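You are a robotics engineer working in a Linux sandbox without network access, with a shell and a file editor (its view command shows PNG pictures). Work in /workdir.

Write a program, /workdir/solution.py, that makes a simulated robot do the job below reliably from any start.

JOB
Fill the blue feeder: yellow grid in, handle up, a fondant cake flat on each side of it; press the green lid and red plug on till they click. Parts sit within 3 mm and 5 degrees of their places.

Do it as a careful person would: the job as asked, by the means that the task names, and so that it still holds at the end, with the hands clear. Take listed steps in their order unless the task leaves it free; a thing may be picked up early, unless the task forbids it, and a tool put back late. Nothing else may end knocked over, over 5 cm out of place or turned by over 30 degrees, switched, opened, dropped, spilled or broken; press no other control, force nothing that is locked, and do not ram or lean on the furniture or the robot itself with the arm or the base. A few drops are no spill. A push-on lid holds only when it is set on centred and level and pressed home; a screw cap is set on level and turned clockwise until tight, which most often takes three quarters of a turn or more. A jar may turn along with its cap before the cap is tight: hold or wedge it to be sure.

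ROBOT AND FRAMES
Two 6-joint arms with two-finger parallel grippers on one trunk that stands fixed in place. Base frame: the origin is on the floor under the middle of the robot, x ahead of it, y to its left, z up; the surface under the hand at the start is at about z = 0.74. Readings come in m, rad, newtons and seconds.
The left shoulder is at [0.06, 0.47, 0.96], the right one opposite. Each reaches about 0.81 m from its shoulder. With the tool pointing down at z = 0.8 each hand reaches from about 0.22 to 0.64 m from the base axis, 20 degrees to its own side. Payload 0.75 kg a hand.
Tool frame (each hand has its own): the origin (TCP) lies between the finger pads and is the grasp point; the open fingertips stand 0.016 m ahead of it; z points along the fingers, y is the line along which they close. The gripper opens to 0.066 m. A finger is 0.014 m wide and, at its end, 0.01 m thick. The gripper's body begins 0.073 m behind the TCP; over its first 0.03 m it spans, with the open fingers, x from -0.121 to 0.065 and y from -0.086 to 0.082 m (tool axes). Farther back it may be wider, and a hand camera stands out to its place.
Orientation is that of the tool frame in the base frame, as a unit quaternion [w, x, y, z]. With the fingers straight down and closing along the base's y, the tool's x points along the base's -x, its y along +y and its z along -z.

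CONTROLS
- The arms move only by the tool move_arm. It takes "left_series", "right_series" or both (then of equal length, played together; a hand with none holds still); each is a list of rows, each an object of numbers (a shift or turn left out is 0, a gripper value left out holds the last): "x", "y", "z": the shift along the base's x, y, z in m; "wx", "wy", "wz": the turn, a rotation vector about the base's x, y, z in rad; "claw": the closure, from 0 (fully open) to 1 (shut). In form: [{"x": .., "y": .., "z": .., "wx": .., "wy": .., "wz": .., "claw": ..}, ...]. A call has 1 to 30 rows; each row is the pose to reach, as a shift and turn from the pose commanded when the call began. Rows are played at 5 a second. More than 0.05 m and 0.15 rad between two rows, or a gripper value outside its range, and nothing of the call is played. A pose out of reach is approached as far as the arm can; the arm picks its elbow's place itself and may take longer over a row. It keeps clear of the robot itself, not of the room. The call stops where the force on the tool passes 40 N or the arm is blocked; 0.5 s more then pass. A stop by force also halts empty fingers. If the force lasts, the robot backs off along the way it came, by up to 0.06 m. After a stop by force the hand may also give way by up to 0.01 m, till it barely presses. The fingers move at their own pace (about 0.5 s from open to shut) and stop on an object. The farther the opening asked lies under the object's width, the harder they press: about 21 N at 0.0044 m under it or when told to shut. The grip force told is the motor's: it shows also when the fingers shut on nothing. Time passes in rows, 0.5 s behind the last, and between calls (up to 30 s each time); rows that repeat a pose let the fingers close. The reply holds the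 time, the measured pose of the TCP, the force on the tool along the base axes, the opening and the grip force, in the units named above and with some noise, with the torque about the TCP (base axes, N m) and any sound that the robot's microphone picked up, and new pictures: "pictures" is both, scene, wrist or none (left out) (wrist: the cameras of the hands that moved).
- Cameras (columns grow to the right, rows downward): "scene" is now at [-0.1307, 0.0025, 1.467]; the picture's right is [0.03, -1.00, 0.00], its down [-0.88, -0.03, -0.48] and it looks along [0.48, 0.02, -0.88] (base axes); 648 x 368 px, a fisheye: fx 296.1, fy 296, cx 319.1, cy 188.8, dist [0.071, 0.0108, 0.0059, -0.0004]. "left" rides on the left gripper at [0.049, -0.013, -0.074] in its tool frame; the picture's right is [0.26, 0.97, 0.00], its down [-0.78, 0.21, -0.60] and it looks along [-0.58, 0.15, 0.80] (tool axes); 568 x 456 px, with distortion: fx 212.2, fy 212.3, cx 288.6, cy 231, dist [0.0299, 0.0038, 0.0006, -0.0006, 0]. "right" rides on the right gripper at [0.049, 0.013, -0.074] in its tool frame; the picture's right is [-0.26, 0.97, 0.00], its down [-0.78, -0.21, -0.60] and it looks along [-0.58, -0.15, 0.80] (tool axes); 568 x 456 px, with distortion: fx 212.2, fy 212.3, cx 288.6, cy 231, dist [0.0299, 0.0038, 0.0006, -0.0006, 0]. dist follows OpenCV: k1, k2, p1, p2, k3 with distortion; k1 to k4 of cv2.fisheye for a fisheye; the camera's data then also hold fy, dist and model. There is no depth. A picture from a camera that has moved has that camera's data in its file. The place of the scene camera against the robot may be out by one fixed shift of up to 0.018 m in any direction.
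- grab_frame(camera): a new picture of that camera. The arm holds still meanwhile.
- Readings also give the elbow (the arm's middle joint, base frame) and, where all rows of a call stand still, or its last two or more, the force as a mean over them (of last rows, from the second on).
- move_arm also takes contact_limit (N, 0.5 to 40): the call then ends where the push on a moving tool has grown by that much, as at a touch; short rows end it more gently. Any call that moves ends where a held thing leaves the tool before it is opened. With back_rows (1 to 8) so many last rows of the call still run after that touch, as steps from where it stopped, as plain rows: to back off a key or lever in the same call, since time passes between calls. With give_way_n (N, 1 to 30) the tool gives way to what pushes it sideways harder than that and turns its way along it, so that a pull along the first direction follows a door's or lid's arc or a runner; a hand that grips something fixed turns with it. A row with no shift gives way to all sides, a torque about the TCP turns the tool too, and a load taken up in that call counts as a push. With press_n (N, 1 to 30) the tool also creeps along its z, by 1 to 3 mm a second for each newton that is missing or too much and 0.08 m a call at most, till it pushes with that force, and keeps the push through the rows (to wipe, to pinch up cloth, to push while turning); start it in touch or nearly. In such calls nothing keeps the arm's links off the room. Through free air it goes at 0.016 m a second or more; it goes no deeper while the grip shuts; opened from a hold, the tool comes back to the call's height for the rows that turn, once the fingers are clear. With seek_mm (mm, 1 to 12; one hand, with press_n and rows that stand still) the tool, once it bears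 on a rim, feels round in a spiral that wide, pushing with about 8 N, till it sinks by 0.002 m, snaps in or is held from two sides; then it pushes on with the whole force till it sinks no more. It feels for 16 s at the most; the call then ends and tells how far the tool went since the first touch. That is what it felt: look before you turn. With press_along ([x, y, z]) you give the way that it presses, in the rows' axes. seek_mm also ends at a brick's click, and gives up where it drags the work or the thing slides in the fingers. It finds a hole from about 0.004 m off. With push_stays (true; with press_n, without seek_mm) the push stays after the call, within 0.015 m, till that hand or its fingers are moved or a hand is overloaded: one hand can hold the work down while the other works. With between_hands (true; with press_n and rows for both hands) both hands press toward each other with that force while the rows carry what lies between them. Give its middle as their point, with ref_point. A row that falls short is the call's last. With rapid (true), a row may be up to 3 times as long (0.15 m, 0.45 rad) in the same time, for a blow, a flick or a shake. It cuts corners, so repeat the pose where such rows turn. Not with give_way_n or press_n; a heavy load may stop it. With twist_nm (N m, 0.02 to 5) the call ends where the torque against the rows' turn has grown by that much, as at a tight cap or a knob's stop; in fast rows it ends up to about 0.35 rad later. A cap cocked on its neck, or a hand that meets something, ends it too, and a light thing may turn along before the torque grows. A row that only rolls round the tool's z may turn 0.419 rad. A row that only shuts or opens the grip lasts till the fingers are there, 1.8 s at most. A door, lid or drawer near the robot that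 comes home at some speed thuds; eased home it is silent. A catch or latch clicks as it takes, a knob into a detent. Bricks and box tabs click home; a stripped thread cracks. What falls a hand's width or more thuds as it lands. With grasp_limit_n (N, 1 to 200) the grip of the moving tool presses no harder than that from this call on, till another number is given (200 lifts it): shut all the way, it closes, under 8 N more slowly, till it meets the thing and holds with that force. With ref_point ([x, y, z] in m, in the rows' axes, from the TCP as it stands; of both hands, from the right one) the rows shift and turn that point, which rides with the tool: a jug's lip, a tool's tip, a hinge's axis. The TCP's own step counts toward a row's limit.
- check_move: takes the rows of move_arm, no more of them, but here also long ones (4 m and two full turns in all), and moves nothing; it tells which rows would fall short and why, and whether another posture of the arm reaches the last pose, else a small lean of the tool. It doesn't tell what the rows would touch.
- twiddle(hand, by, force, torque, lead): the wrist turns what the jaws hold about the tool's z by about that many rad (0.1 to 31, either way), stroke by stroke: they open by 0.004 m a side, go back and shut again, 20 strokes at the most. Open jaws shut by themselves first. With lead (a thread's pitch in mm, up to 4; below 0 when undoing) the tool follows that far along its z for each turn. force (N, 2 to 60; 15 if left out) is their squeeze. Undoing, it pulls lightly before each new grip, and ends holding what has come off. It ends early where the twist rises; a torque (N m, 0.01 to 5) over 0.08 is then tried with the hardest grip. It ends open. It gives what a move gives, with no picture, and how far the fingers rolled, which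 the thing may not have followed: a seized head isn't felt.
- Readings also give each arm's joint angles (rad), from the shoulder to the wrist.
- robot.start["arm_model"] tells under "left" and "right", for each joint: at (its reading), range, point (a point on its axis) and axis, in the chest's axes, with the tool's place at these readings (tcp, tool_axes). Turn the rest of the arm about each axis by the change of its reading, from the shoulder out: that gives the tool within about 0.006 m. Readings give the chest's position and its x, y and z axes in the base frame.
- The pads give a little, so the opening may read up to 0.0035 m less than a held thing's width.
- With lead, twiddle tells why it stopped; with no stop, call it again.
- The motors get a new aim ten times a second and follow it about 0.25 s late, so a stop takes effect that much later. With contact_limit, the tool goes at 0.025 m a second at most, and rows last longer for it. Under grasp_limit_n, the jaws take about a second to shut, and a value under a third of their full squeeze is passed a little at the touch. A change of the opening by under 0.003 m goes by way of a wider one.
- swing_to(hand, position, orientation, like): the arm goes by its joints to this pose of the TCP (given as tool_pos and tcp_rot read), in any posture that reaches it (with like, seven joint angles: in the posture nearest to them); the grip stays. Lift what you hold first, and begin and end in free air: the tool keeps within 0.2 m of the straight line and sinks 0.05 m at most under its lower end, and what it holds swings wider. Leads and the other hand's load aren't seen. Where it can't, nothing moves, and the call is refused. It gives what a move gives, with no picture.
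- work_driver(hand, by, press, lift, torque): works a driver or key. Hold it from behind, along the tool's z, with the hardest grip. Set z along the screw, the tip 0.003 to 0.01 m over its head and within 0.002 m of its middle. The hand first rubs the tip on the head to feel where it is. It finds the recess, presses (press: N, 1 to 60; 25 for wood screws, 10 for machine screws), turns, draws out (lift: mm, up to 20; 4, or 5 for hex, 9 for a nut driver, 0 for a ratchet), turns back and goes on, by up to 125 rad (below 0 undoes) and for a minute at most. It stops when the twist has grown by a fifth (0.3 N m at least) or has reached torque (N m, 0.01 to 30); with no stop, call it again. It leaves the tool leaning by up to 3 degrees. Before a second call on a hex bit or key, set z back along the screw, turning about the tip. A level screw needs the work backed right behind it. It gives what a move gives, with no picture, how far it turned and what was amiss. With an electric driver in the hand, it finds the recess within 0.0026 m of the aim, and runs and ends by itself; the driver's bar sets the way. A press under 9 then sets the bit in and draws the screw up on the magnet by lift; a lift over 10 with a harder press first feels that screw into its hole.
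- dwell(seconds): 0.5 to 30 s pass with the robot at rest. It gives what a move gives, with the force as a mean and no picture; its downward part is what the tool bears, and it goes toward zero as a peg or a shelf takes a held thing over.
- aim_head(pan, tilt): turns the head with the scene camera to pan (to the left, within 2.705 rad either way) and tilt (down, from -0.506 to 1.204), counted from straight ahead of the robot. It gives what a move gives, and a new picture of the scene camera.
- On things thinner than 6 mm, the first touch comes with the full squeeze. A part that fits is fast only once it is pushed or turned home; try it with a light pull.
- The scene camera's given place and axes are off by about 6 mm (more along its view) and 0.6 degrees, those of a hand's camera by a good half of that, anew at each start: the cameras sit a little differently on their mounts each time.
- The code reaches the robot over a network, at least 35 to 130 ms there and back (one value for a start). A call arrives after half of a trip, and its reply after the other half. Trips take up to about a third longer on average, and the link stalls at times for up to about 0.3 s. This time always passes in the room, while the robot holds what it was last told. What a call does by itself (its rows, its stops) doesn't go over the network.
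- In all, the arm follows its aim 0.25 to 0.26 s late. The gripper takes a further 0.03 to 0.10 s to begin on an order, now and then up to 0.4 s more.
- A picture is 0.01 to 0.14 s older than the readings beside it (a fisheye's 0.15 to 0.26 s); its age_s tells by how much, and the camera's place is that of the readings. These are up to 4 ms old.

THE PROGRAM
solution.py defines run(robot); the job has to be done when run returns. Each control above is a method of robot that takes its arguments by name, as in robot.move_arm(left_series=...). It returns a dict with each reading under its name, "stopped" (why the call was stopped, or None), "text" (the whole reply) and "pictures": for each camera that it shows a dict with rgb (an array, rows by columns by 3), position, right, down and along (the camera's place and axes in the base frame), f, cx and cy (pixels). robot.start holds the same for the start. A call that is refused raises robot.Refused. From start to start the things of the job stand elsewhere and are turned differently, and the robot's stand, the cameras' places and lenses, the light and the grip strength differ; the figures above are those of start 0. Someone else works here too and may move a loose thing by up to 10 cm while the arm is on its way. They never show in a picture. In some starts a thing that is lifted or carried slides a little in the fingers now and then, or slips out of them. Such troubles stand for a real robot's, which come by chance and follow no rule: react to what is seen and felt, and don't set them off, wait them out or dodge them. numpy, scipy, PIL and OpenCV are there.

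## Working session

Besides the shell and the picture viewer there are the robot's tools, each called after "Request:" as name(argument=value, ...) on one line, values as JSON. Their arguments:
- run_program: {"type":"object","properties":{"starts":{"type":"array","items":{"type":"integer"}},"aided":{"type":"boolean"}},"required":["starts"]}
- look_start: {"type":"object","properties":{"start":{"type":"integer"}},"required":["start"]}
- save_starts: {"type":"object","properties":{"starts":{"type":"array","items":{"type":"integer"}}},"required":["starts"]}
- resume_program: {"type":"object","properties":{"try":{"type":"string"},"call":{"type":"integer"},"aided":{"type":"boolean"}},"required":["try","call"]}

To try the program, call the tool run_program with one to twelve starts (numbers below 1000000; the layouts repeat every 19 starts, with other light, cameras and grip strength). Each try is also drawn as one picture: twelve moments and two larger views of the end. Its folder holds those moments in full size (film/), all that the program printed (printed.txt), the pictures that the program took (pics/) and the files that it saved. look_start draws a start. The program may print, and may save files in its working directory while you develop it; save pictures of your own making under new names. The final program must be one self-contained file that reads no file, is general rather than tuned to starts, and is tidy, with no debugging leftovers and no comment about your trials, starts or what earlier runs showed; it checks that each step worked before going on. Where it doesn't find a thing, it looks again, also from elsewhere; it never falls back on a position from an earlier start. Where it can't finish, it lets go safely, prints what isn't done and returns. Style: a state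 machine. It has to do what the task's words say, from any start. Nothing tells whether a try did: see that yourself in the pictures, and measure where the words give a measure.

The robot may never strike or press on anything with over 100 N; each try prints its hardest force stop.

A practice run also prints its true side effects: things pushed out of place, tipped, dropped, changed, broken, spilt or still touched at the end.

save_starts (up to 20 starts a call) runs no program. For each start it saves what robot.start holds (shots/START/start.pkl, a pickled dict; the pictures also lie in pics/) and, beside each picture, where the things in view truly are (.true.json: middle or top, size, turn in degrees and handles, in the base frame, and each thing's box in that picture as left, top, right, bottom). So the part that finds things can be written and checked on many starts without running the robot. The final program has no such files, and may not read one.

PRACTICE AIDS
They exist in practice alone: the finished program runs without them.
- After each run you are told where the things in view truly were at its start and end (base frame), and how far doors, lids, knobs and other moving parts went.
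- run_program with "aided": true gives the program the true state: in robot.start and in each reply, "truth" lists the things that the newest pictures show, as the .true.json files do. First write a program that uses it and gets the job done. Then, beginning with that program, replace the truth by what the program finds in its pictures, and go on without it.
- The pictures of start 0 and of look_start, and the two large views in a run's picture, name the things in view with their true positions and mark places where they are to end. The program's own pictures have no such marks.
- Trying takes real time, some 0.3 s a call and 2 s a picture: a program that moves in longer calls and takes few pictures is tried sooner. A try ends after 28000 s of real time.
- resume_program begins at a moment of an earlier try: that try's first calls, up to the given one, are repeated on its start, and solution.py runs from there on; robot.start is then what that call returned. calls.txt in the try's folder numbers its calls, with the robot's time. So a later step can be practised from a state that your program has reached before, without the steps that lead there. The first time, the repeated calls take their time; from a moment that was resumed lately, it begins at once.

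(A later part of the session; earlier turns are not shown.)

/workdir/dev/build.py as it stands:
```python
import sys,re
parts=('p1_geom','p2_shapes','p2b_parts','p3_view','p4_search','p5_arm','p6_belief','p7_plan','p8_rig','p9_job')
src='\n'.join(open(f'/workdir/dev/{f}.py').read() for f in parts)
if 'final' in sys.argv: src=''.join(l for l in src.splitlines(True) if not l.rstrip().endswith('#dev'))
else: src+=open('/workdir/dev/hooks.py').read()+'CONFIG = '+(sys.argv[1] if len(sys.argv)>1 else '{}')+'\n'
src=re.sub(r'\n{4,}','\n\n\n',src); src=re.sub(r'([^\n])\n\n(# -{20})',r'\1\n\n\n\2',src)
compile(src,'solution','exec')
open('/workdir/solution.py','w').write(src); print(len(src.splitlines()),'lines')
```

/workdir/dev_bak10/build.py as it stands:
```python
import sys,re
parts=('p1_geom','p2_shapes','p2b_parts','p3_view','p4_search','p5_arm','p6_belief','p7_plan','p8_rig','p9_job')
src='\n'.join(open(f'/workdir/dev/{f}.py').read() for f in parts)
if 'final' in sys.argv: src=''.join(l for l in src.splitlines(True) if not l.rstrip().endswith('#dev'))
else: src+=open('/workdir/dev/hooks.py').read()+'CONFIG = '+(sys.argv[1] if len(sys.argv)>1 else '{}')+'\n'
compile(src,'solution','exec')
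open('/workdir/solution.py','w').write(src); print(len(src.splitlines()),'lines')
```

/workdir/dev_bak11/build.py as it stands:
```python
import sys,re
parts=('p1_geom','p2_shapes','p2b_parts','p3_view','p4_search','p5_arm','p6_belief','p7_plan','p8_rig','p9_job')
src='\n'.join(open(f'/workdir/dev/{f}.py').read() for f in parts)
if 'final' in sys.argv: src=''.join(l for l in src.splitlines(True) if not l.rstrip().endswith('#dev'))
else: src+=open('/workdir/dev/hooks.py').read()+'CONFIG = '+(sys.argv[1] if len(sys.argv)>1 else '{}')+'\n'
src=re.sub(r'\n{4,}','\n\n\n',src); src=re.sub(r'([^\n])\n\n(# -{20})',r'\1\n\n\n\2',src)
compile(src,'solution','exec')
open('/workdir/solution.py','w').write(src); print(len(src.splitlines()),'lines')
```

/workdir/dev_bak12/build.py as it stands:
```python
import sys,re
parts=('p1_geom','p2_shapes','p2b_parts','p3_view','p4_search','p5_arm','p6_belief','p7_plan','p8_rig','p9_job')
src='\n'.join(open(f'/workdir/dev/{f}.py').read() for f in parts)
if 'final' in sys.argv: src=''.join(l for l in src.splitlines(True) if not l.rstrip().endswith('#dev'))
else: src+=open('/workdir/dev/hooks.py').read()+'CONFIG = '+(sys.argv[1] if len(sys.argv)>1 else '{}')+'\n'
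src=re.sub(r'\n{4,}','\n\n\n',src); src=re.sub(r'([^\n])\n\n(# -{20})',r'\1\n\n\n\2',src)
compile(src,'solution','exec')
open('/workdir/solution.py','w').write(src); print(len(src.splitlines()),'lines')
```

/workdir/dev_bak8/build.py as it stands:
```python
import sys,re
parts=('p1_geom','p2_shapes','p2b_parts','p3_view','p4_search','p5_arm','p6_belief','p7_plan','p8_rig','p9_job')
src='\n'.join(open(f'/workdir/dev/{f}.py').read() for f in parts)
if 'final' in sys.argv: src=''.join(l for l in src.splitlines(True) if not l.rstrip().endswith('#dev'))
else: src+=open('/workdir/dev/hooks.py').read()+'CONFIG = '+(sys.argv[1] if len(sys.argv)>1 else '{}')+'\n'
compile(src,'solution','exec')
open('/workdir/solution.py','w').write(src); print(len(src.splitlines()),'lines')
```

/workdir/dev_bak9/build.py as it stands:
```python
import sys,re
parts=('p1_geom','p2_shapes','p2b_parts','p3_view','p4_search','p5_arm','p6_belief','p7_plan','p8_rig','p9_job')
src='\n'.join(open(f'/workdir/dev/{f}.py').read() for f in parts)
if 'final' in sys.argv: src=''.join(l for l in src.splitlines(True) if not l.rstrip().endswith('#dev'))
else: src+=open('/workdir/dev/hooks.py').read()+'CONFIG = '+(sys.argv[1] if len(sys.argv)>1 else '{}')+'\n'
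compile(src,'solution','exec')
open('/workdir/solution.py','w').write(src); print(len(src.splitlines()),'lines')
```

```bash
cd /workdir; for r in 062_start284 062_start265 062_start269; do echo $r; grep -E "plan |TROUBLE" runs/$r/trace.txt; done; cp -r dev dev_bak13; grep -l "== tamp" runs/*/trace.txt; grep -c "== mend" runs/0[45]*/trace.txt | grep -v ":0"
```

```text
062_start284
  4 plan grid left 19.2 tilt 30 skew 0 seating 0
 55 plan first cake left 3.3 tilt 20 skew 0 seating 0
 95    plan touch [4.4 1.2 11.0 0.0 -0.0 15.0] tilt 20
120    plan touch [4.4 1.2 11.0 0.0 -0.0 15.0] tilt 20
137    plan touch [4.4 1.2 11.0 0.0 -0.0 15.0] tilt 20
161 plan second cake left 14.5 tilt 45 skew 0 seating 0
211    plan touch [2.0 1.1 11.9 -2.6 9.8 29.9] tilt 35
229    plan touch [2.0 1.1 11.9 -2.6 9.8 29.9] tilt 35
248    plan touch [2.0 1.1 11.9 -2.6 9.8 29.9] tilt 35
268    plan touch [2.0 1.1 11.9 -2.6 9.8 29.9] tilt 35
291    plan touch [2.0 1.1 11.9 -2.6 9.8 29.9] tilt 35
062_start265
  5 plan grid left 29.9 tilt 35 skew 0 seating 0
 53 plan second cake left 3.9 tilt 25 skew 0 seating 0
 91    plan touch [4.4 1.2 11.0 -0.7 5.0 15.0] tilt 20
110    plan touch [4.4 1.2 11.0 -0.7 5.0 15.0] tilt 20
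133    plan touch [4.4 1.2 11.0 -0.7 5.0 15.0] tilt 20
158 plan first cake left 15.2 tilt 45 skew 0 seating 0
197    plan touch [2.0 1.1 11.9 -2.6 9.8 29.9] tilt 35
215    plan touch [2.0 1.1 11.9 -2.6 9.8 29.9] tilt 35
239    plan touch [2.0 1.1 11.9 -2.6 9.8 29.9] tilt 35
257    plan touch [2.0 1.1 11.9 -2.6 9.8 29.9] tilt 35
279    plan touch [2.0 1.1 11.9 -2.6 9.8 29.9] tilt 35
062_start269
  4 plan grid right 27.2 tilt 30 skew 6 seating 0
  8 plan grid left 27.8 tilt 40 skew 0 seating 0
 62 plan first cake left 5.1 tilt 30 skew 0 seating 0
102    plan touch [-3.0 -0.8 11.7 0.0 0.0 15.0] tilt 30
126    plan touch [-3.0 -0.8 11.7 0.0 0.0 15.0] tilt 30
151    plan touch [-3.0 -0.8 11.7 0.0 0.0 15.0] tilt 30
168    plan touch [-3.0 -0.8 11.7 0.0 0.0 15.0] tilt 30
191 plan second cake left 10.5 tilt 40 skew 0 seating 0
229    plan touch [-2.2 -0.6 11.9 0.7 -5.0 15.0] tilt 35
255    plan touch [-2.2 -0.6 11.9 0.7 -5.0 15.0] tilt 35
271    plan touch [-2.2 -0.6 11.9 0.7 -5.0 15.0] tilt 35
293    plan touch [-2.2 -0.6 11.9 0.7 -5.0 15.0] tilt 35
runs/025_start65/trace.txt
runs/026_start76/trace.txt
runs/026_start78/trace.txt
runs/026_start81/trace.txt
runs/026_start84/trace.txt
runs/027_start79/trace.txt
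runs/027_start80/trace.txt
runs/028_start80/trace.txt
runs/028_start83/trace.txt
runs/043_start220/trace.txt
runs/043_start222/trace.txt
runs/040_start206/trace.txt:2
runs/040_start213/trace.txt:2
runs/040_start215/trace.txt:2
runs/040_start216/trace.txt:1
runs/040_start217/trace.txt:1
runs/040_start218/trace.txt:1
runs/041_start214/trace.txt:1
runs/041_start216/trace.txt:1
runs/041_start230/trace.txt:1
runs/041_start231/trace.txt:1
runs/041_start233/trace.txt:1
runs/041_start236/trace.txt:1
runs/041_start243/trace.txt:2
runs/041_start246/trace.txt:4
runs/042_start227/trace.txt:2
runs/042_start246/trace.txt:1
runs/042_start250/trace.txt:2
runs/042_start252/trace.txt:1
runs/042_start255/trace.txt:2
runs/042_start262/trace.txt:1
runs/042_start265/trace.txt:1
runs/043_start220/trace.txt:1
runs/043_start222/trace.txt:3
runs/043_start223/trace.txt:2
runs/044_start229/trace.txt:1
runs/046_start1006/trace.txt:2
runs/059_start238/trace.txt:9
runs/059_start269/trace.txt:12
runs/059_start284/trace.txt:17
```

```bash
cd /workdir; python3 dev/build.py "{'todo':['lid','plug'],'patch':'Job.press = Job.release'}"
```

```text
2234 lines
```

Request:
run_program(starts=[232,234,235,237,239,240,241,242], aided=true)

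```text
start 232: the program ran to its end; ended at 214 s after 114 calls; force stops 0; side effects: none; picture: runs/063_start232/film.png
truly, at the start (base frame, m): fondant feeder middle [0.419, 0.012, 0.767], turned -93.0 degrees; bee grid middle [0.523, 0.155, 0.762], turned -90.0 degrees; fondant cake middle [0.42, 0.363, 0.759], turned 105.0 degrees; fondant cake middle [0.562, 0.28, 0.759], turned 105.0 degrees; feeder lid middle [0.464, -0.129, 0.754], turned -90.0 degrees; vent plug middle [0.427, -0.232, 0.751], turned -2.0 degrees; kitchen scale middle [0.44, -0.385, 0.749], turned -90.0 degrees; kitchen scale tare button middle [0.364, -0.44, 0.759], slid to -0.0 (shut 0.0, open 0.002); silicone spatula middle [0.66, 0.31, 0.746], turned -86.0 degrees; marker pen middle [0.63, 0.08, 0.749], turned -82.0 degrees
truly, at the end (base frame, m): fondant feeder middle [0.42, 0.012, 0.767], turned -93.0 degrees; bee grid middle [0.523, 0.155, 0.762], turned -90.0 degrees; fondant cake middle [0.42, 0.363, 0.759], turned 105.0 degrees; fondant cake middle [0.562, 0.28, 0.759], turned 105.0 degrees; feeder lid middle [0.42, 0.012, 0.8], turned -94.0 degrees; vent plug middle [0.42, 0.012, 0.817], turned 163.0 degrees; kitchen scale tare button middle [0.364, -0.44, 0.759], slid to -0.0 (shut 0.0, open 0.002); kitchen scale middle [0.44, -0.385, 0.749], turned -90.0 degrees; wire bow middle [0.648, 0.65, 0.75], turned -90.0 degrees
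truly, parts that move: kitchen scale tare button slides from 0 (shut) to 2 (open) mm: -0 at the start, -0 to -0 on the way, -0 at the end
The feeder is filled and shut.
t 214.3  lid [0.0 0.6 1.9 -0.5 -0.3 0.1] TRUE 0.0 0.0 z801 yaw0 feeder [420, 12, 767];  lid [0.5 0.6 1.0 -0.7 -0.4 0.1] TRUE 0.0 0.0 z800 yaw0 feeder [420, 12, 767];  plug [0.1 -0.2 0.5 0.1 -0.3 0.0] TRUE 0.0 0.0 z818 yaw78 feeder [420, 12, 800];  plug [0.0 -0.1 -0.6 0.1 -0.2 0.0] TRUE 0.0 0.0 z817 yaw78 feeder [420, 12, 800]

start 234: the program ran to its end; ended at 295 s after 139 calls; force stops 0; side effects: none; picture: runs/063_start234/film.png
truly, at the start (base frame, m): fondant feeder middle [0.391, 0.103, 0.767], turned -104.0 degrees; bee grid middle [0.381, 0.271, 0.762], turned -90.0 degrees; fondant cake middle [0.414, 0.38, 0.759], turned -171.0 degrees; fondant cake middle [0.522, 0.236, 0.759], turned -88.0 degrees; feeder lid middle [0.426, -0.051, 0.754], turned -88.0 degrees; vent plug middle [0.33, -0.16, 0.751], turned -42.0 degrees; kitchen scale middle [0.39, -0.285, 0.749], turned -90.0 degrees; marker pen middle [0.58, 0.18, 0.749], turned -82.0 degrees; kitchen scale tare button middle [0.314, -0.34, 0.759], slid to -0.0 (shut 0.0, open 0.002); silicone spatula middle [0.61, 0.41, 0.746], turned -86.0 degrees; top wax paper sheet middle [0.664, -0.143, 0.741]; middle wax paper sheet middle [0.663, -0.145, 0.741]; bottom wax paper sheet middle [0.662, -0.147, 0.74]
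truly, at the end (base frame, m): fondant feeder middle [0.391, 0.104, 0.767], turned -104.0 degrees; bee grid middle [0.381, 0.271, 0.762], turned -90.0 degrees; fondant cake middle [0.414, 0.38, 0.759], turned -171.0 degrees; fondant cake middle [0.522, 0.236, 0.759], turned -88.0 degrees; feeder lid middle [0.391, 0.104, 0.8], turned -104.0 degrees; vent plug middle [0.391, 0.104, 0.817], turned -171.0 degrees; kitchen scale tare button middle [0.314, -0.34, 0.759], slid to -0.0 (shut 0.0, open 0.002); kitchen scale middle [0.39, -0.285, 0.749], turned -90.0 degrees; wire bow middle [0.598, 0.75, 0.75], turned -90.0 degrees; silicone spatula middle [0.61, 0.41, 0.746], turned -86.0 degrees
truly, parts that move: kitchen scale tare button slides from 0 (shut) to 2 (open) mm: -0 at the start, -0 to -0 on the way, -0 at the end; opened carton front flap turns from 0 (shut) to 150 (open) degrees: -0 at the start, -0 to -0 on the way, -0 at the end; opened carton left flap turns from 0 (shut) to 150 (open) degrees: -0 at the start, -0 to -0 on the way, -0 at the end
carry: stopped in row 10 (left hand): the held thing left the tool; the commanded pose is now the measured one
The feeder is filled and shut.
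t 295.0  lid [0.3 0.2 0.8 -0.2 -0.3 -0.1] TRUE 0.0 0.0 z801 yaw0 feeder [391, 103, 767];  lid [0.1 0.1 0.3 -0.2 -0.2 -0.0] TRUE 0.0 0.0 z800 yaw0 feeder [391, 103, 767];  plug [0.1 -0.2 0.4 0.1 -0.8 0.0] TRUE 0.0 0.0 z818 yaw-67 feeder [391, 103, 800];  plug [0.1 -0.1 -0.8 0.4 -0.8 0.0] TRUE 0.0 0.0 z817 yaw-67 feeder [391, 104, 800]

start 235: the program ran to its end; ended at 234 s after 115 calls; force stops 0; side effects: none; picture: runs/063_start235/film.png
truly, at the start (base frame, m): fondant feeder middle [0.438, 0.093, 0.767], turned -94.0 degrees; bee grid middle [0.52, 0.274, 0.762], turned -99.0 degrees; fondant cake middle [0.374, 0.357, 0.759], turned 3.0 degrees; fondant cake middle [0.517, 0.387, 0.759], turned 10.0 degrees; feeder lid middle [0.432, -0.049, 0.754], turned -92.0 degrees; vent plug middle [0.412, -0.159, 0.751], turned 69.0 degrees; silicone spatula middle [0.66, 0.41, 0.746], turned -86.0 degrees; marker pen middle [0.63, 0.18, 0.749], turned -82.0 degrees; kitchen scale middle [0.44, -0.285, 0.749], turned -90.0 degrees; kitchen scale tare button middle [0.364, -0.34, 0.759], slid to -0.0 (shut 0.0, open 0.002)
truly, at the end (base frame, m): fondant feeder middle [0.437, 0.092, 0.767], turned -94.0 degrees; bee grid middle [0.52, 0.274, 0.762], turned -99.0 degrees; fondant cake middle [0.374, 0.357, 0.759], turned 3.0 degrees; fondant cake middle [0.517, 0.387, 0.759], turned 10.0 degrees; feeder lid middle [0.437, 0.092, 0.8], turned -94.0 degrees; vent plug middle [0.437, 0.092, 0.817], turned -25.0 degrees; kitchen scale tare button middle [0.364, -0.34, 0.759], slid to -0.0 (shut 0.0, open 0.002); kitchen scale middle [0.44, -0.285, 0.749], turned -90.0 degrees; wire bow middle [0.648, 0.75, 0.75], turned -90.0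 degrees; silicone spatula middle [0.66, 0.41, 0.746], turned -86.0 degrees
truly, parts that move: kitchen scale tare button slides from 0 (shut) to 2 (open) mm: -0 at the start, -0 to -0 on the way, -0 at the end; opened carton front flap turns from 0 (shut) to 150 (open) degrees: -0 at the start, -0 to -0 on the way, -0 at the end; opened carton left flap turns from 0 (shut) to 150 (open) degrees: -0 at the start, -0 to -0 on the way, -0 at the end
The feeder is filled and shut.
t 233.9  lid [-0.7 -0.1 1.4 -0.2 -0.1 -0.2] TRUE 0.0 0.0 z801 yaw0 feeder [438, 93, 767];  lid [-0.8 0.0 0.6 -0.3 -0.0 -0.2] TRUE 0.0 0.0 z800 yaw0 feeder [438, 93, 767];  plug [-0.2 0.1 0.3 0.1 -0.3 0.0] TRUE 0.0 0.0 z818 yaw69 feeder [438, 94, 800];  plug [-0.2 -0.1 -0.8 0.3 -0.1 0.0] TRUE 0.0 0.0 z817 yaw69 feeder [437, 92, 800]

start 237: the program ran to its end; ended at 224 s after 109 calls; force stops 0; side effects: none; picture: runs/063_start237/film.png
truly, at the start (base frame, m): fondant feeder middle [0.481, 0.046, 0.767], turned -85.0 degrees; bee grid middle [0.491, 0.2, 0.762], turned -88.0 degrees; fondant cake middle [0.399, 0.346, 0.759], turned 6.0 degrees; fondant cake middle [0.531, 0.35, 0.759], turned -3.0 degrees; feeder lid middle [0.412, -0.105, 0.754], turned -89.0 degrees; vent plug middle [0.536, -0.134, 0.751], turned -158.0 degrees; silicone spatula middle [0.66, 0.36, 0.746], turned -86.0 degrees; kitchen scale middle [0.44, -0.335, 0.749], turned -90.0 degrees; kitchen scale tare button middle [0.364, -0.39, 0.759], slid to -0.0 (shut 0.0, open 0.002); marker pen middle [0.63, 0.13, 0.749], turned -82.0 degrees
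truly, at the end (base frame, m): fondant feeder middle [0.481, 0.044, 0.767], turned -86.0 degrees; bee grid middle [0.491, 0.2, 0.762], turned -88.0 degrees; fondant cake middle [0.399, 0.346, 0.759], turned 6.0 degrees; fondant cake middle [0.531, 0.35, 0.759], turned -3.0 degrees; feeder lid middle [0.481, 0.044, 0.8], turned -86.0 degrees; vent plug middle [0.481, 0.044, 0.817], turned -102.0 degrees; kitchen scale tare button middle [0.364, -0.39, 0.759], slid to -0.0 (shut 0.0, open 0.002); kitchen scale middle [0.44, -0.335, 0.749], turned -90.0 degrees; wire bow middle [0.648, 0.7, 0.75], turned -90.0 degrees; silicone spatula middle [0.66, 0.36, 0.746], turned -86.0 degrees
truly, parts that move: kitchen scale tare button slides from 0 (shut) to 2 (open) mm: -0 at the start, -0 to -0 on the way, -0 at the end; opened carton front flap turns from 0 (shut) to 150 (open) degrees: -0 at the start, -0 to -0 on the way, -0 at the end; opened carton left flap turns from 0 (shut) to 150 (open) degrees: -0 at the start, -0 to -0 on the way, -0 at the end
The feeder is filled and shut.
t 223.8  lid [0.6 0.8 1.5 0.3 0.3 -0.3] TRUE -1.0 0.1 z801 yaw-1 feeder [481, 45, 767];  lid [-0.2 -0.1 1.1 0.6 0.1 0.3] TRUE 0.0 0.0 z800 yaw0 feeder [481, 45, 767];  plug [-0.1 0.1 0.5 0.0 0.7 0.0] TRUE 0.0 0.0 z818 yaw-17 feeder [481, 44, 800];  plug [-0.1 0.1 -0.7 -0.1 0.6 0.0] TRUE 0.0 0.0 z817 yaw-16 feeder [481, 44, 800]

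start 239: the program ran to its end; ended at 226 s after 114 calls; force stops 0; side effects: none; picture: runs/063_start239/film.png
truly, at the start (base frame, m): fondant feeder middle [0.432, 0.058, 0.767], turned -87.0 degrees; bee grid middle [0.386, 0.209, 0.762], turned -96.0 degrees; fondant cake middle [0.347, 0.403, 0.759], turned 88.0 degrees; fondant cake middle [0.489, 0.327, 0.759], turned 175.0 degrees; feeder lid middle [0.387, -0.086, 0.754], turned -88.0 degrees; vent plug middle [0.444, -0.192, 0.751], turned -10.0 degrees; silicone spatula middle [0.61, 0.36, 0.746], turned -86.0 degrees; marker pen middle [0.58, 0.13, 0.749], turned -82.0 degrees; kitchen scale middle [0.39, -0.335, 0.749], turned -90.0 degrees; kitchen scale tare button middle [0.314, -0.39, 0.759], slid to -0.0 (shut 0.0, open 0.002)
truly, at the end (base frame, m): fondant feeder middle [0.432, 0.058, 0.767], turned -87.0 degrees; bee grid middle [0.386, 0.209, 0.762], turned -96.0 degrees; fondant cake middle [0.347, 0.403, 0.759], turned 88.0 degrees; fondant cake middle [0.489, 0.327, 0.759], turned 175.0 degrees; feeder lid middle [0.432, 0.058, 0.8], turned -87.0 degrees; vent plug middle [0.432, 0.058, 0.817], turned -117.0 degrees; kitchen scale tare button middle [0.314, -0.39, 0.759], slid to -0.0 (shut 0.0, open 0.002); kitchen scale middle [0.39, -0.335, 0.749], turned -90.0 degrees; wire bow middle [0.598, 0.7, 0.75], turned -90.0 degrees; silicone spatula middle [0.61, 0.36, 0.746], turned -86.0 degrees
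truly, parts that move: kitchen scale tare button slides from 0 (shut) to 2 (open) mm: -0 at the start, -0 to -0 on the way, -0 at the end; opened carton front flap turns from 0 (shut) to 150 (open) degrees: -0 at the start, -0 to -0 on the way, -0 at the end; opened carton left flap turns from 0 (shut) to 150 (open) degrees: -0 at the start, -0 to -0 on the way, -0 at the end
The feeder is filled and shut.
t 226.1  lid [0.6 -0.1 1.4 0.3 -0.3 -0.1] TRUE 0.0 0.0 z801 yaw0 feeder [433, 59, 767];  lid [0.6 -0.2 0.4 0.3 -0.4 -0.1] TRUE 0.0 0.0 z800 yaw0 feeder [433, 59, 767];  plug [0.0 0.5 0.4 -0.1 0.6 0.0] TRUE 0.0 1.0 z818 yaw-30 feeder [432, 58, 800];  plug [-0.1 0.1 -0.7 -0.3 0.5 0.0] TRUE 0.0 0.0 z817 yaw-30 feeder [432, 58, 800]

start 240: the program ran to its end; ended at 222 s after 91 calls; force stops 0; side effects: none; picture: runs/063_start240/film.png
truly, at the start (base frame, m): fondant feeder middle [0.323, 0.057, 0.767], turned -89.0 degrees; bee grid middle [0.417, 0.205, 0.762], turned -98.0 degrees; fondant cake middle [0.354, 0.397, 0.759], turned 102.0 degrees; fondant cake middle [0.467, 0.342, 0.759], turned 99.0 degrees; feeder lid middle [0.33, -0.102, 0.754], turned -85.0 degrees; vent plug middle [0.275, -0.202, 0.751], turned -88.0 degrees; marker pen middle [0.53, 0.13, 0.749], turned -82.0 degrees; kitchen scale middle [0.34, -0.335, 0.749], turned -90.0 degrees; top wax paper sheet middle [0.614, -0.193, 0.741]; middle wax paper sheet middle [0.613, -0.195, 0.741]; bottom wax paper sheet middle [0.612, -0.197, 0.74]; silicone spatula middle [0.56, 0.36, 0.746], turned -86.0 degrees; kitchen scale tare button middle [0.264, -0.39, 0.759], slid to -0.0 (shut 0.0, open 0.002)
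truly, at the end (base frame, m): fondant feeder middle [0.322, 0.055, 0.767], turned -89.0 degrees; bee grid middle [0.417, 0.205, 0.762], turned -98.0 degrees; fondant cake middle [0.354, 0.397, 0.759], turned 102.0 degrees; fondant cake middle [0.467, 0.342, 0.759], turned 99.0 degrees; feeder lid middle [0.322, 0.055, 0.8], turned 91.0 degrees; vent plug middle [0.322, 0.055, 0.817], turned 144.0 degrees; kitchen scale tare button middle [0.264, -0.39, 0.759], slid to -0.0 (shut 0.0, open 0.002); wire bow middle [0.548, 0.7, 0.75], turned -90.0 degrees; kitchen scale middle [0.34, -0.335, 0.749], turned -90.0 degrees; silicone spatula middle [0.56, 0.36, 0.746], turned -86.0 degrees
truly, parts that move: kitchen scale tare button slides from 0 (shut) to 2 (open) mm: -0 at the start, -0 to -0 on the way, -0 at the end; opened carton front flap turns from 0 (shut) to 150 (open) degrees: -0 at the start, -0 to -0 on the way, -0 at the end; opened carton left flap turns from 0 (shut) to 150 (open) degrees: -0 at the start, -0 to -0 on the way, -0 at the end
The feeder is filled and shut.
t 222.0  lid [-0.1 -0.6 1.2 -0.1 -0.3 -0.2] TRUE 0.0 0.0 z801 yaw0 feeder [323, 57, 767];  lid [-0.1 -0.3 0.5 -0.1 -0.2 -0.3] TRUE 0.0 0.0 z800 yaw0 feeder [322, 56, 767];  plug [0.0 -0.3 -1.1 0.1 -0.3 0.0] TRUE 0.0 0.0 z817 yaw54 feeder [322, 55, 800]

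start 241: the program ran to its end; ended at 246 s after 110 calls; force stops 0; side effects: none; picture: runs/063_start241/film.png
truly, at the start (base frame, m): fondant feeder middle [0.368, 0.04, 0.767], turned -88.0 degrees; bee grid middle [0.341, 0.222, 0.762], turned -165.0 degrees; fondant cake middle [0.448, 0.455, 0.759], turned 151.0 degrees; fondant cake middle [0.482, 0.236, 0.759], turned 43.0 degrees; feeder lid middle [0.382, -0.099, 0.754], turned -92.0 degrees; vent plug middle [0.325, -0.206, 0.751], turned -53.0 degrees; silicone spatula middle [0.61, 0.36, 0.746], turned -86.0 degrees; marker pen middle [0.58, 0.13, 0.749], turned -82.0 degrees; wire bow middle [0.598, 0.7, 0.75], turned -90.0 degrees; kitchen scale middle [0.39, -0.335, 0.749], turned -90.0 degrees
truly, at the end (base frame, m): fondant feeder middle [0.367, 0.039, 0.767], turned -88.0 degrees; bee grid middle [0.341, 0.222, 0.762], turned -165.0 degrees; fondant cake middle [0.448, 0.455, 0.759], turned 151.0 degrees; fondant cake middle [0.482, 0.236, 0.759], turned 43.0 degrees; feeder lid middle [0.367, 0.039, 0.8], turned 92.0 degrees; vent plug middle [0.367, 0.039, 0.817], turned 180.0 degrees; kitchen scale tare button middle [0.314, -0.39, 0.759], slid to -0.0 (shut 0.0, open 0.002); kitchen scale middle [0.39, -0.335, 0.749], turned -90.0 degrees; wire bow middle [0.598, 0.7, 0.75], turned -90.0 degrees; silicone spatula middle [0.61, 0.36, 0.746], turned -86.0 degrees
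truly, parts that move: kitchen scale tare button slides from 0 (shut) to 2 (open) mm: -0 at the start, -0 to -0 on the way, -0 at the end; opened carton front flap turns from 0 (shut) to 150 (open) degrees: -0 at the start, -0 to -0 on the way, -0 at the end; opened carton left flap turns from 0 (shut) to 150 (open) degrees: -0 at the start, -0 to -0 on the way, -0 at the end
The feeder is filled and shut.
t 245.6  lid [0.5 -0.7 1.1 -0.0 -0.1 0.0] TRUE 0.0 0.0 z801 yaw0 feeder [368, 40, 767];  lid [0.2 -0.6 0.4 -0.0 -0.1 0.0] TRUE 0.0 0.0 z800 yaw0 feeder [368, 40, 767];  plug [0.0 -0.1 0.7 -0.0 0.6 0.0] TRUE 1.0 -1.0 z818 yaw88 feeder [368, 40, 800];  plug [-0.1 0.0 -0.5 -0.4 0.7 0.0] TRUE 0.0 0.0 z817 yaw88 feeder [367, 39, 800]

start 242: the program ran to its end; ended at 215 s after 113 calls; force stops 0; side effects: none; picture: runs/063_start242/film.png
truly, at the start (base frame, m): fondant feeder middle [0.432, 0.051, 0.767], turned -95.0 degrees; bee grid middle [0.467, 0.206, 0.762], turned 96.0 degrees; fondant cake middle [0.413, 0.383, 0.759], turned 142.0 degrees; fondant cake middle [0.545, 0.383, 0.759], turned 124.0 degrees; feeder lid middle [0.457, -0.096, 0.754], turned -92.0 degrees; vent plug middle [0.369, -0.213, 0.751], turned -159.0 degrees; kitchen scale middle [0.44, -0.335, 0.749], turned -90.0 degrees; marker pen middle [0.63, 0.13, 0.749], turned -82.0 degrees; kitchen scale tare button middle [0.364, -0.39, 0.759], slid to -0.0 (shut 0.0, open 0.002); top wax paper sheet middle [0.714, -0.193, 0.741]; middle wax paper sheet middle [0.713, -0.195, 0.741]; bottom wax paper sheet middle [0.712, -0.197, 0.74]
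truly, at the end (base frame, m): fondant feeder middle [0.432, 0.051, 0.767], turned -95.0 degrees; bee grid middle [0.467, 0.206, 0.762], turned 96.0 degrees; fondant cake middle [0.413, 0.383, 0.759], turned 142.0 degrees; fondant cake middle [0.545, 0.383, 0.759], turned 124.0 degrees; feeder lid middle [0.432, 0.051, 0.8], turned -95.0 degrees; vent plug middle [0.432, 0.051, 0.817], turned -5.0 degrees; kitchen scale tare button middle [0.364, -0.39, 0.759], slid to -0.0 (shut 0.0, open 0.002); kitchen scale middle [0.44, -0.335, 0.749], turned -90.0 degrees; wire bow middle [0.648, 0.7, 0.75], turned -90.0 degrees
truly, parts that move: kitchen scale tare button slides from 0 (shut) to 2 (open) mm: -0 at the start, -0 to -0 on the way, -0 at the end
The feeder is filled and shut.
t 215.2  lid [0.1 0.1 1.6 -0.1 -0.4 -0.1] TRUE 0.0 0.0 z801 yaw0 feeder [432, 51, 767];  lid [0.5 0.2 0.8 -0.1 -0.4 0.2] TRUE 0.0 0.0 z800 yaw0 feeder [433, 51, 767];  plug [0.2 -0.1 0.4 0.1 -0.4 -0.0] TRUE 0.0 0.0 z818 yaw-89 feeder [432, 51, 800];  plug [0.1 0.1 -0.7 0.3 -0.2 -0.0] TRUE 0.0 0.0 z817 yaw-89 feeder [432, 51, 800]
```

```bash
cd /workdir; python3 dev/build.py final; awk 'length>120' solution.py | head; grep -n -E "trace|overlay|#dev|pickle|open\(|truth|start [0-9]|layout|trial|earlier run" solution.py | head; python3 -m pyflakes solution.py 2>&1 | head; cp solution.py my/final_b.py; sed -n 108,520p solution.py
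```

```text
2056 lines
python3.13: No module named pyflakes


# ------------------------------------------------------------------ shapes

class Shape:
    """A part as boxes and upright drums, with sample points along its edges.

    Its origin is the middle of its underside. Lengths are given in mm.
    """

    SPACING = 3.0

    def __init__(self, colour, extent=(0, 0, 0)):
        self.colour = colour
        self.half_length, self.half_width, self.height = np.array(extent) * MM
        self.boxes, self.drums, self.samples = [], [], []

    def _add(self, points, tangent, normal_a, normal_b, rounding, mark):
        columns = [np.broadcast_to(c, points.shape) for c in (points * MM, tangent, normal_a, normal_b)]
        extras = np.broadcast_to([rounding * MM, mark * MM], (len(points), 2))
        self.samples.append(np.hstack(columns + [extras]))

    def _line(self, start, end, normal_a, normal_b, rounding=0.0, mark=0, spacing=SPACING):
        length = np.linalg.norm(end - start)
        if length > 6:
            steps = np.linspace(2.5, length - 2.5, max(2, int(length / spacing)))
            tangent = (end - start) / length
            self._add(start + steps[:, None] * tangent, tangent, normal_a, normal_b, rounding, mark)

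    def _circle(self, radius, z, outward, upward, rounding=0.0, mark=0):
        angles = np.linspace(0, 2 * np.pi, 60, endpoint=False)
        radial = np.c_[np.cos(angles), np.sin(angles), 0 * angles]
        self._add(radial * radius + UP * z, np.cross(UP, radial), radial * outward, UP * upward, rounding, mark)

    def box(self, xs, ys, zs, rounding=0.0):
        bounds, axes = np.array([xs, ys, zs], float), np.eye(3)
        self.boxes.append(bounds.T * MM)
        for along, i, j in itertools.product(range(3), (0, 1), (0, 1)):
            a, b = (along + 1) % 3, (along + 2) % 3
            corner = axes[a] * bounds[a, i] + axes[b] * bounds[b, j]
            ends = [corner + axes[along] * value for value in bounds[along]]
            self._line(*ends, axes[a] * (2 * i - 1), axes[b] * (2 * j - 1), rounding)
        return self

    def drum(self, radius, zs, rounding=(0.0, 0.0)):
        self.drums.append(np.array([radius, *zs]) * MM)
        self._circle(radius, zs[0], 1, -1, rounding[0])
        self._circle(radius, zs[1], 1, 1, rounding[1])
        return self

    def slot(self, xs, ys, z):
        """The outline of an opening in a level face."""
        corners = np.array([[xs[0], ys[0], z], [xs[1], ys[0], z], [xs[1], ys[1], z], [xs[0], ys[1], z]], float)
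        gap = min(np.ptp(xs), np.ptp(ys))
        for start, end in zip(corners, np.roll(corners, -1, 0)):
            self._line(start, end, np.cross(UP, unit(end - start)), UP, mark=gap, spacing=7.0)
        return self

    def bore(self, radius, z):
        self._circle(radius, z, -1, 1, mark=radius)
        return self

    def open_topped(self, wall):
        """Marks the inner edges of the rim with the wall's thickness, taken negative."""
        for rows in self.samples:
            inward = ((rows[:, 6:8] + rows[:, 9:11]) * rows[:, :2]).sum(1) < 0
            rows[inward & np.isclose(rows[:, 2], self.height), 13] = -wall * MM
        return self

    def edges(self, eye):
        """Edge samples, with the outlines of the drums as seen from eye."""
        rows = list(self.samples)
        reach, bearing = np.hypot(*eye[:2]), np.arctan2(eye[1], eye[0])
        for radius, low, high in self.drums:
            for side in (-1, 1) if reach > radius * 1.1 else ():
                angle = bearing + side * np.arccos(radius / reach)
                radial = np.array([np.cos(angle), np.sin(angle), 0])
                rows.append([np.r_[radial * radius + UP * z, UP, radial, radial, 0, 0]
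                             for z in np.linspace(low + 2 * MM, high - 2 * MM, 7)])
        return np.vstack(rows)

    def hit(self, eye, rays):
        """How far each ray goes till it meets the shape, and which face it meets."""
        depth, face = np.full(len(rays), np.inf), np.zeros(len(rays), int)
        rays = np.where(np.abs(rays) < 1e-9, 1e-9, rays)

        def keep(near, far, faces):
            nearer = (near <= far) & (near > 0) & (near < depth)
            depth[nearer], face[nearer] = near[nearer], faces[nearer]

        for low, high in self.boxes:
            a, b = (low - eye) / rays, (high - eye) / rays
            near = np.minimum(a, b)
            keep(near.max(1), np.maximum(a, b).min(1), near.argmax(1))
        for radius, low, high in self.drums:
            square, half = (rays[:, :2] ** 2).sum(1), rays[:, :2] @ eye[:2]
            root = half ** 2 - square * (eye[:2] @ eye[:2] - radius ** 2)
            spread = np.sqrt(np.maximum(root, 0))
            a, b = (low - eye[2]) / rays[:, 2], (high - eye[2]) / rays[:, 2]
            side, cap = (-half - spread) / square, np.minimum(a, b)
            far = np.where(root > 0, np.minimum((spread - half) / square, np.maximum(a, b)), -np.inf)
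            keep(np.maximum(side, cap), far, np.where(cap > side, 2, 3))
        return depth, face


def span(half):
    return -half, half


def feeder_shape():
    shape = Shape('blue', (58, 66, 54)).box(span(55.5), span(63.5), (0, 4))
    for side in (-1, 1):
        shape.box(sorted((side * 55.5, side * 58)), span(66), (0, 54))
        shape.box(span(58), sorted((side * 63.5, side * 66)), (0, 54))
        shape.slot(span(40), sorted((side * 17.5, side * 43.5)), 4)
    return shape.open_topped(2.5)


def grid_shape():
    shape = Shape('yellow', (54, 62, 45)).box(span(54), span(62), (0, 2.7)).box(span(40), span(2), (1, 45), 1.5)
    for side, row, column in itertools.product((-1, 1), range(6), (-34, 0, 34)):
        y = side * (10.3 + 8 * row)
        shape.slot((column - 14.5, column + 14.5), (y - 2.2, y + 2.2), 2.7)
    return shape


PLATFORM_EDGE, PLATFORM_TOP = 0.185, 0.835  # the robot's own platform, in front of which the table begins
PLATFORM = Shape('black').box((-300, PLATFORM_EDGE / MM), span(600), (700, PLATFORM_TOP / MM))
FEEDER, GRID, LID, PLUG = 'feeder', 'grid', 'lid', 'plug'
CAKES = ('first cake', 'second cake')
CAKE_SHAPE = Shape('cream', (50, 21, 38)).box(span(50), span(21), (0.5, 37.7), 2.5)
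CAKE_IN_SHADE = Shape('pale', (50, 21, 38)).box(span(48.8), span(20.35), (0, 38.2))  # as it shows inside the feeder
SHAPES = {
    FEEDER: feeder_shape(),
    LID: Shape('green', (61.5, 69.5, 28)).box(span(61.5), span(69.5), (0, 10.5)).drum(18.5, (10.5, 28), (0, 1.5))
    .bore(10.3, 28),
    GRID: grid_shape(),
    CAKES[0]: CAKE_SHAPE,
    CAKES[1]: CAKE_SHAPE,
    PLUG: Shape('red', (15, 15, 23)).drum(15, (8, 23), (1, 2)).drum(9, (0, 8)),
}


# ------------------------------------------------------------------ pictures

def ramp(value, low, high):
    return np.clip((value - low) / (high - low), 0, 1)


class View:
    """One picture with its lens, its place as read, and maps of the parts' colours."""

    def __init__(self, picture, white=None):
        self.rgb = picture['rgb'].astype(np.float32)
        self.size = np.array(self.rgb.shape[1::-1])
        self.focal = np.array([picture['f'], picture['fy']])
        self.centre = np.array([picture['cx'], picture['cy']])
        self.dist = np.asarray(picture['dist'], float)
        self.fisheye = picture['model'] == 'fisheye'
        axes = np.c_[picture['right'], picture['down'], picture['along']]
        self.read_pose = pose(picture['position'], orthonormal(axes))
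        self.smooth = cv2.GaussianBlur(self.rgb, (0, 0), 0.7)
        self.white = self._table_tint() if white is None else white
        red, green, blue = np.moveaxis(np.log(self.smooth / self.white + 10), 2, 0)
        self.light = green
        self.cream = 2 * green - red - blue
        yellowness, not_green = green - blue - 2 * np.maximum(red - green - 0.2, 0), ramp(red - green, -0.15, 0)
        maps = {
            'blue': ramp(np.minimum(blue - red, 2 * (blue - green)), 0.12, 0.26),
            'green': ramp(np.minimum(green - red, green - blue), 0.08, 0.22),
            'yellow': ramp(yellowness, 0.3, 0.6) * not_green,
            'red': ramp(red - green - np.maximum(green - blue, 0), 0.25, 0.5),
        }
        overexposed = ramp(self.smooth.min(2), 185, 210)
        self.maps = {colour: values * (1 - overexposed) for colour, values in maps.items()}
        grey = 1 - np.max(list(self.maps.values()), axis=0)
        self.dark = grey * ramp(-green, -np.log(72), -np.log(55))
        self.maps['cream'] = self.maps['pale'] = grey * (1 - self.dark)
        self.maps['black'] = grey * ramp(-green, -np.log(110), -np.log(80))
        if self.fisheye:  # from afar, the grid's bars blend with the table between them
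            self.maps['yellow'] = ramp(yellowness, 0.2, 0.45) * not_green

    def _table_tint(self):
        pixels = self.smooth[::3, ::3].reshape(-1, 3)
        pale = pixels[(pixels.min(1) > 80) & (pixels.max(1) < 245) & (pixels.min(1) > 0.66 * pixels.max(1))]
        return np.median(pale / pale[:, 1:2], axis=0).astype(np.float32) if len(pale) > 50 else np.ones(3, np.float32)

    def _distort(self, xy):
        square = (xy ** 2).sum(-1, keepdims=True)
        if self.fisheye:
            radius = np.sqrt(square) + 1e-12
            angle = np.arctan(radius)
            return xy / radius * angle * (1 + sum(k * angle ** (2 * i + 2) for i, k in enumerate(self.dist)))
        k1, k2, p1, p2, k3 = self.dist
        square = np.minimum(square, 5.0)
        x, y = xy[..., :1], xy[..., 1:]
        skew = np.concatenate([2 * p1 * x * y + p2 * (square + 2 * x * x),
                               p1 * (square + 2 * y * y) + 2 * p2 * x * y], -1)
        return xy * (1 + square * (k1 + square * (k2 + square * k3))) + skew

    def project(self, points):
        """Pixels of points given in the camera's frame; far outside for what lies behind it."""
        depth = points[..., 2:]
        pixels = self._distort(points[..., :2] / np.maximum(depth, 1e-3)) * self.focal + self.centre
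        return np.where(depth > 5 * MM, pixels, -1e3)

    def rays(self, pixels):
        goal = (np.asarray(pixels, float) - self.centre) / self.focal
        xy = goal.copy()
        for _ in range(25 if self.fisheye else 8):
            xy = xy * (np.linalg.norm(goal, axis=-1, keepdims=True) + 1e-9) / (
                np.linalg.norm(self._distort(xy), axis=-1, keepdims=True) + 1e-9)
        xy = xy + (not self.fisheye) * (goal - self._distort(xy))
        return unit(np.concatenate([xy, np.ones_like(xy[..., :1])], -1))

    def inside(self, pixels, margin=0):
        return ((pixels >= margin) & (pixels <= self.size - 1 - margin)).all(-1)

    @staticmethod
    def sample(image, pixels):
        """The image's values at a two-dimensional array of pixels."""
        return cv2.remap(image, pixels.astype(np.float32), None, cv2.INTER_LINEAR, borderMode=cv2.BORDER_REPLICATE)


OUTLINE, LIP, CREASE, MARK = range(4)
Sighting = collections.namedtuple('Sighting', 'place information pull edges support')


def first_hits(bodies, rays):
    """For rays from the camera: depth, index of the body met (-1 for none) and its face."""
    depth, body, face = np.full(len(rays), np.inf), np.full(len(rays), -1), np.zeros(len(rays), int)
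    for index, (shape, place) in enumerate(bodies):
        d, f = shape.hit(inverse(place)[:3, 3], rays @ place[:3, :3])
        nearer = d < depth
        depth[nearer], body[nearer], face[nearer] = d[nearer], index, f[nearer]
    return depth, body, face


def expected_edges(view, bodies, index):
    """Where the edges of one of the bodies (shape, pose in the camera's frame) should show.

    Returns points in the body's frame, their pixels, outward normals in the picture and kinds.
    """
    shape, place = bodies[index]
    eye = inverse(place)[:3, 3]
    rows = shape.edges(eye)
    rows = rows[view.inside(view.project(apply(place, rows[:, :3])), 5)]
    points, tangent, a, b = (rows[:, i:i + 3] for i in (0, 3, 6, 9))
    rounding, gap, mark = rows[:, 12:13], rows[:, 13], rows[:, 13] > 0
    sight = unit(points - eye)
    depth = np.linalg.norm(points - eye, axis=1)
    across = unit(np.cross(tangent, sight))
    across *= np.where((across * np.where(mark[:, None], a, a + b)).sum(1) < 0, -1, 1)[:, None]
    probes = np.vstack([unit(sight + across * offset / view.focal[0]) for offset in (-2.5, -0.1, 0.1, 2.5)])
    depths, met, faces = (found.reshape(4, -1) for found in first_hits(bodies, probes @ place[:3, :3].T))
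    body_in, body_0, body_1, body_out = met
    face_in, face_0, face_1, face_out = faces
    nearest = depths[1:3].min(0)
    shows = (nearest > depth - 1.5 * MM) & (body_0 == index) & (body_in == index)
    shows &= np.abs((sight * tangent).sum(1)) < 0.97
    outline = ~mark & (body_1 != index) & (body_out != index)
    within = (body_1 == index) & (body_out == index) & (face_in == face_0) & (face_out == face_1)
    crease = ~mark & within & (face_0 != face_1) & (nearest < depth + 3 * MM)
    resolved = gap * (across * a).sum(1) * view.focal[0] / depth > 3.5
    facing = ((sight * a).sum(1) < 0) & ((sight * b).sum(1) < 0)
    lip = ~mark & ~facing & (gap * sight[:, 2] * view.focal[0] / depth > 1)
    keep = shows & (outline | lip | crease | (resolved & within & ((sight * b).sum(1) < -0.35)))
    points = points + rounding * (np.where(facing[:, None], unit(a + b), across) - a - b)
    points, tangent, across = points[keep], tangent[keep], across[keep]
    pixels = view.project(apply(place, points))
    along = unit(view.project(apply(place, points + tangent * 1e-4)) - pixels)
    normals = along[:, ::-1] * [1, -1]
    normals *= np.sign((normals * (view.project(apply(place, points + across * 1e-4)) - pixels)).sum(1))[:, None]
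    return points, pixels, normals, np.select([lip, outline, mark], [LIP, OUTLINE, MARK], CREASE)[keep]


def find_edges(view, colour, pixels, normals, kinds, reach):
    """Searches along each normal for the edge. Returns its offset in pixels, a weight and whether a hand is beyond."""
    pad = 5
    offsets = np.arange(-2 * reach - pad, 2 * reach + pad + 1) / 2
    line = pixels[:, None] + normals[:, None] * offsets[:, None]
    aside = normals[:, None, ::-1] * [1, -1]
    profile = sum(view.sample(view.smooth, line + aside * shift) for shift in (-1, 0, 1)) / 3
    own, dark = view.sample(view.maps[colour], line), view.sample(view.dark, line)
    count = len(offsets) - 2 * pad

    def at(values, shift):
        return values[:, pad + shift:pad + shift + count]

    slope = np.gradient(profile, axis=1) * 2
    strength = np.linalg.norm(slope, axis=2)
    peak = (at(strength, 0) >= at(strength, -1)) & (at(strength, 0) > at(strength, 1))
    inner, outer = at(own, -4), at(own, 4)
    if colour == 'cream':
        tint = view.sample(view.cream, line)
        fits = inner * np.maximum(1 - outer, ramp(at(tint, -5) - at(tint, 5), 0.0, 0.04))
    elif colour == 'pale':
        dark = 0 * dark
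        fits = inner * ramp(at(profile[..., 2], -5) / (at(profile[..., 2], 5) + 1), 1.15, 1.5)
    else:
        beyond = [view.sample(view.maps[colour], at(line, 0) + normals[:, None] * reach * part)
                  for part in ((0.2, 0.35, 0.5) if reach > 6 else ())]
        fits = inner * (1 - np.max([outer, *beyond], axis=0))
    falling = inner * np.maximum(at(slope[..., 0] + slope[..., 1], 0) < 0, 1 - outer)
    brightness = own * profile[..., 2] + 1
    lit = ramp(at(brightness, -3) / brightness.max(1, keepdims=True), 0.45, 0.7)
    fits = np.choose(kinds[:, None], [fits, falling * lit, inner * outer, falling])
    fits = fits * view.inside(at(line, 0), 3) * ramp(at(strength, 0), 1.5, 5.0)
    score = peak * fits * np.minimum(at(strength, 0), 25) ** 0.5 * np.exp(-0.7 * (offsets[pad:-pad] / reach) ** 2)
    best, rows = score.argmax(1), np.arange(len(pixels))
    before, middle, after = (at(strength, shift)[rows, best] for shift in (-1, 0, 1))
    fine = np.clip(0.5 * (after - before) / np.maximum(2 * middle - before - after, 1e-6), -0.5, 0.5)
    weight = (score[rows, best] > 0) * ramp(fits[rows, best], 0.3, 0.7)
    return offsets[pad:-pad][best] + fine / 2, weight, at(dark, 5)[rows, best]


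def edge_slopes(view, place, points, normals):
    """Pixels of a body's points, and how they move along the normals as its pose is nudged."""
    seen = apply(place, points)
    pixels = view.project(seen)
    by_shift = np.stack([((view.project(seen + axis * 1e-5) - pixels) * normals).sum(1) / 1e-5
                         for axis in np.eye(3)], 1)
    return pixels, np.c_[by_shift, np.cross(seen - place[:3, 3], by_shift)]


def fit_pose(view, place, prior, spread, points, targets, normals, weights, reach):
    """Robustly moves a pose so that its points fall on the edges found. Also returns the information."""
    stiffness = np.linalg.inv(spread)
    for _ in range(4):
        pixels, slopes = edge_slopes(view, place, points, normals)
        misses = ((pixels - targets) * normals).sum(1)
        weighted = slopes.T * weights / (1 + (misses / (reach / 4)) ** 2) * min(1, 3 / reach) ** 2
        information, pull = weighted @ slopes, weighted @ misses
        step = -np.linalg.solve(information + stiffness, pull + stiffness @ difference(place, prior))
        place = nudged(place, step)
    return place, information, pull + information @ step, misses


def spill(view, shape, place):
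    """How much of a part's colour shows close round its outline, against how much shows within it."""
    rows, columns = np.nonzero(view.maps[shape.colour][::2, ::2] > 0.95)
    eye, rays = inverse(place)[:3, 3], view.rays(np.c_[columns, rows][::1 + len(rows) // 3000] * 2) @ place[:3, :3]
    half = np.array([shape.half_length, shape.half_width, shape.height / 2])

    def meets(margin):
        ends = [(UP * half + sign * (half + margin) - eye) / (rays + 1e-12) for sign in (-1, 1)]
        return np.maximum(*ends).min(1) > np.minimum(*ends).max(1).clip(0)

    within = meets(4 * MM + 2 * np.linalg.norm(eye) / view.focal[0])
    return (meets(np.array([45, 45, 0]) * MM) & ~within).sum() / (within.sum() + 10)


def track(view, bodies, index, spread):
    """Fits one of the bodies to the picture, starting from its pose, which has the covariance spread."""
    bodies = list(bodies)
    shape, prior = bodies[index]
    place, reach, last_rounds, coloured = prior, None, 2, shape.colour not in ('cream', 'pale')
    while last_rounds:
        bodies[index] = shape, place
        points, pixels, normals, kinds = expected_edges(view, bodies, index)
        if len(points) < 12:
            return None
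        if reach is None:
            slopes = edge_slopes(view, place, points, normals)[1]
            reach = int(np.clip(2 * np.percentile(np.sqrt(((slopes @ spread) * slopes).sum(1)), 75), 4, 36))
        offsets, weights, hidden = find_edges(view, shape.colour, pixels, normals, kinds, reach)
        bold = kinds <= LIP
        if reach > 4 and coloured and (weights[bold] > 0.5).sum() > 25:
            weights = weights * bold
        weights = weights * (1 - hidden * bold)
        scale = MM * view.focal[0] / np.linalg.norm(apply(place, points), axis=1)
        trust = weights * np.minimum(Shape.SPACING * scale / 4, 1) * np.where(bold, 1.0, 0.4)
        place, information, pull, misses = fit_pose(
            view, place, prior, spread, points, pixels + normals * offsets[:, None], normals, trust, reach)
        last_rounds -= reach == 2
        reach = max(2, int(reach * 0.7))
    covered = view.sample(view.dark, pixels[:, None] + normals[:, None] * [[-2.5], [2.5]]).max(1) > 0.5
    covered |= view.sample(view.maps['black'], (pixels - 2.5 * normals)[:, None])[:, 0] > 0.5
    counted = ~covered & (kinds != CREASE)
    matched = (weights > 0.3) & (np.abs(misses) < np.clip(0.8 * scale, 1, 2))
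    support = (matched & counted).sum() / (counted.sum() + 5)
    facing = unit(edge_slopes(view, place, points, normals)[1][:, :3] @ place[:3, :2]) ** 2 * (bold & ~covered)[:, None]
    lengthwise, crosswise = (matched @ facing + 3 * support) / (facing.sum(0) + 3)
    support = min(support, 2 * lengthwise, 2 * crosswise)
    if coloured and support > 0.3:
        support -= min(spill(view, shape, place), 0.3)
    return Sighting(place, information, pull, int(matched.sum()), support)


# ------------------------------------------------------------------ searching the table

CELL = 2.5 * MM
SEARCH_CENTRE, SEARCH_RADIUS = np.array([0.46, 0.05]), 0.62
SEARCH_XS, SEARCH_YS = (0.15, 0.78), (-0.52, 0.62)


def rectangle_scores(evidence, length, width, weakest_side):
    """For each cell, how much a rectangle of that many cells stands out from its four sides."""
    band = 4
    inside = cv2.blur(evidence, (length - 2, width - 2))
    flank, end = cv2.blur(evidence, (length - 2, band - 1)), cv2.blur(evidence, (band - 1, width - 2))
    sides = [np.roll(strip, sign * (size + band) // 2, axis)
             for strip, size, axis in ((flank, width, 0), (end, length, 1)) for sign in (-1, 1)]
    mean = inside - sum(sides) / 4
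    return 0.7 * (inside - np.max(sides, axis=0)) + 0.3 * np.minimum(mean, 0.3) if weakest_side else mean


def likely_places(view, camera, shape, floor, count):
    """Upright poses at the height floor at which the picture looks most like that shape, best first."""
    cream = shape.colour == 'cream'
    height = {'cream': shape.height, 'red': 0.018, 'blue': 0.027}.get(shape.colour, 0.006)
    half = int(SEARCH_RADIUS / CELL)
    x, y = np.meshgrid(*(centre + np.arange(-half, half + 1) * CELL for centre in SEARCH_CENTRE))
```

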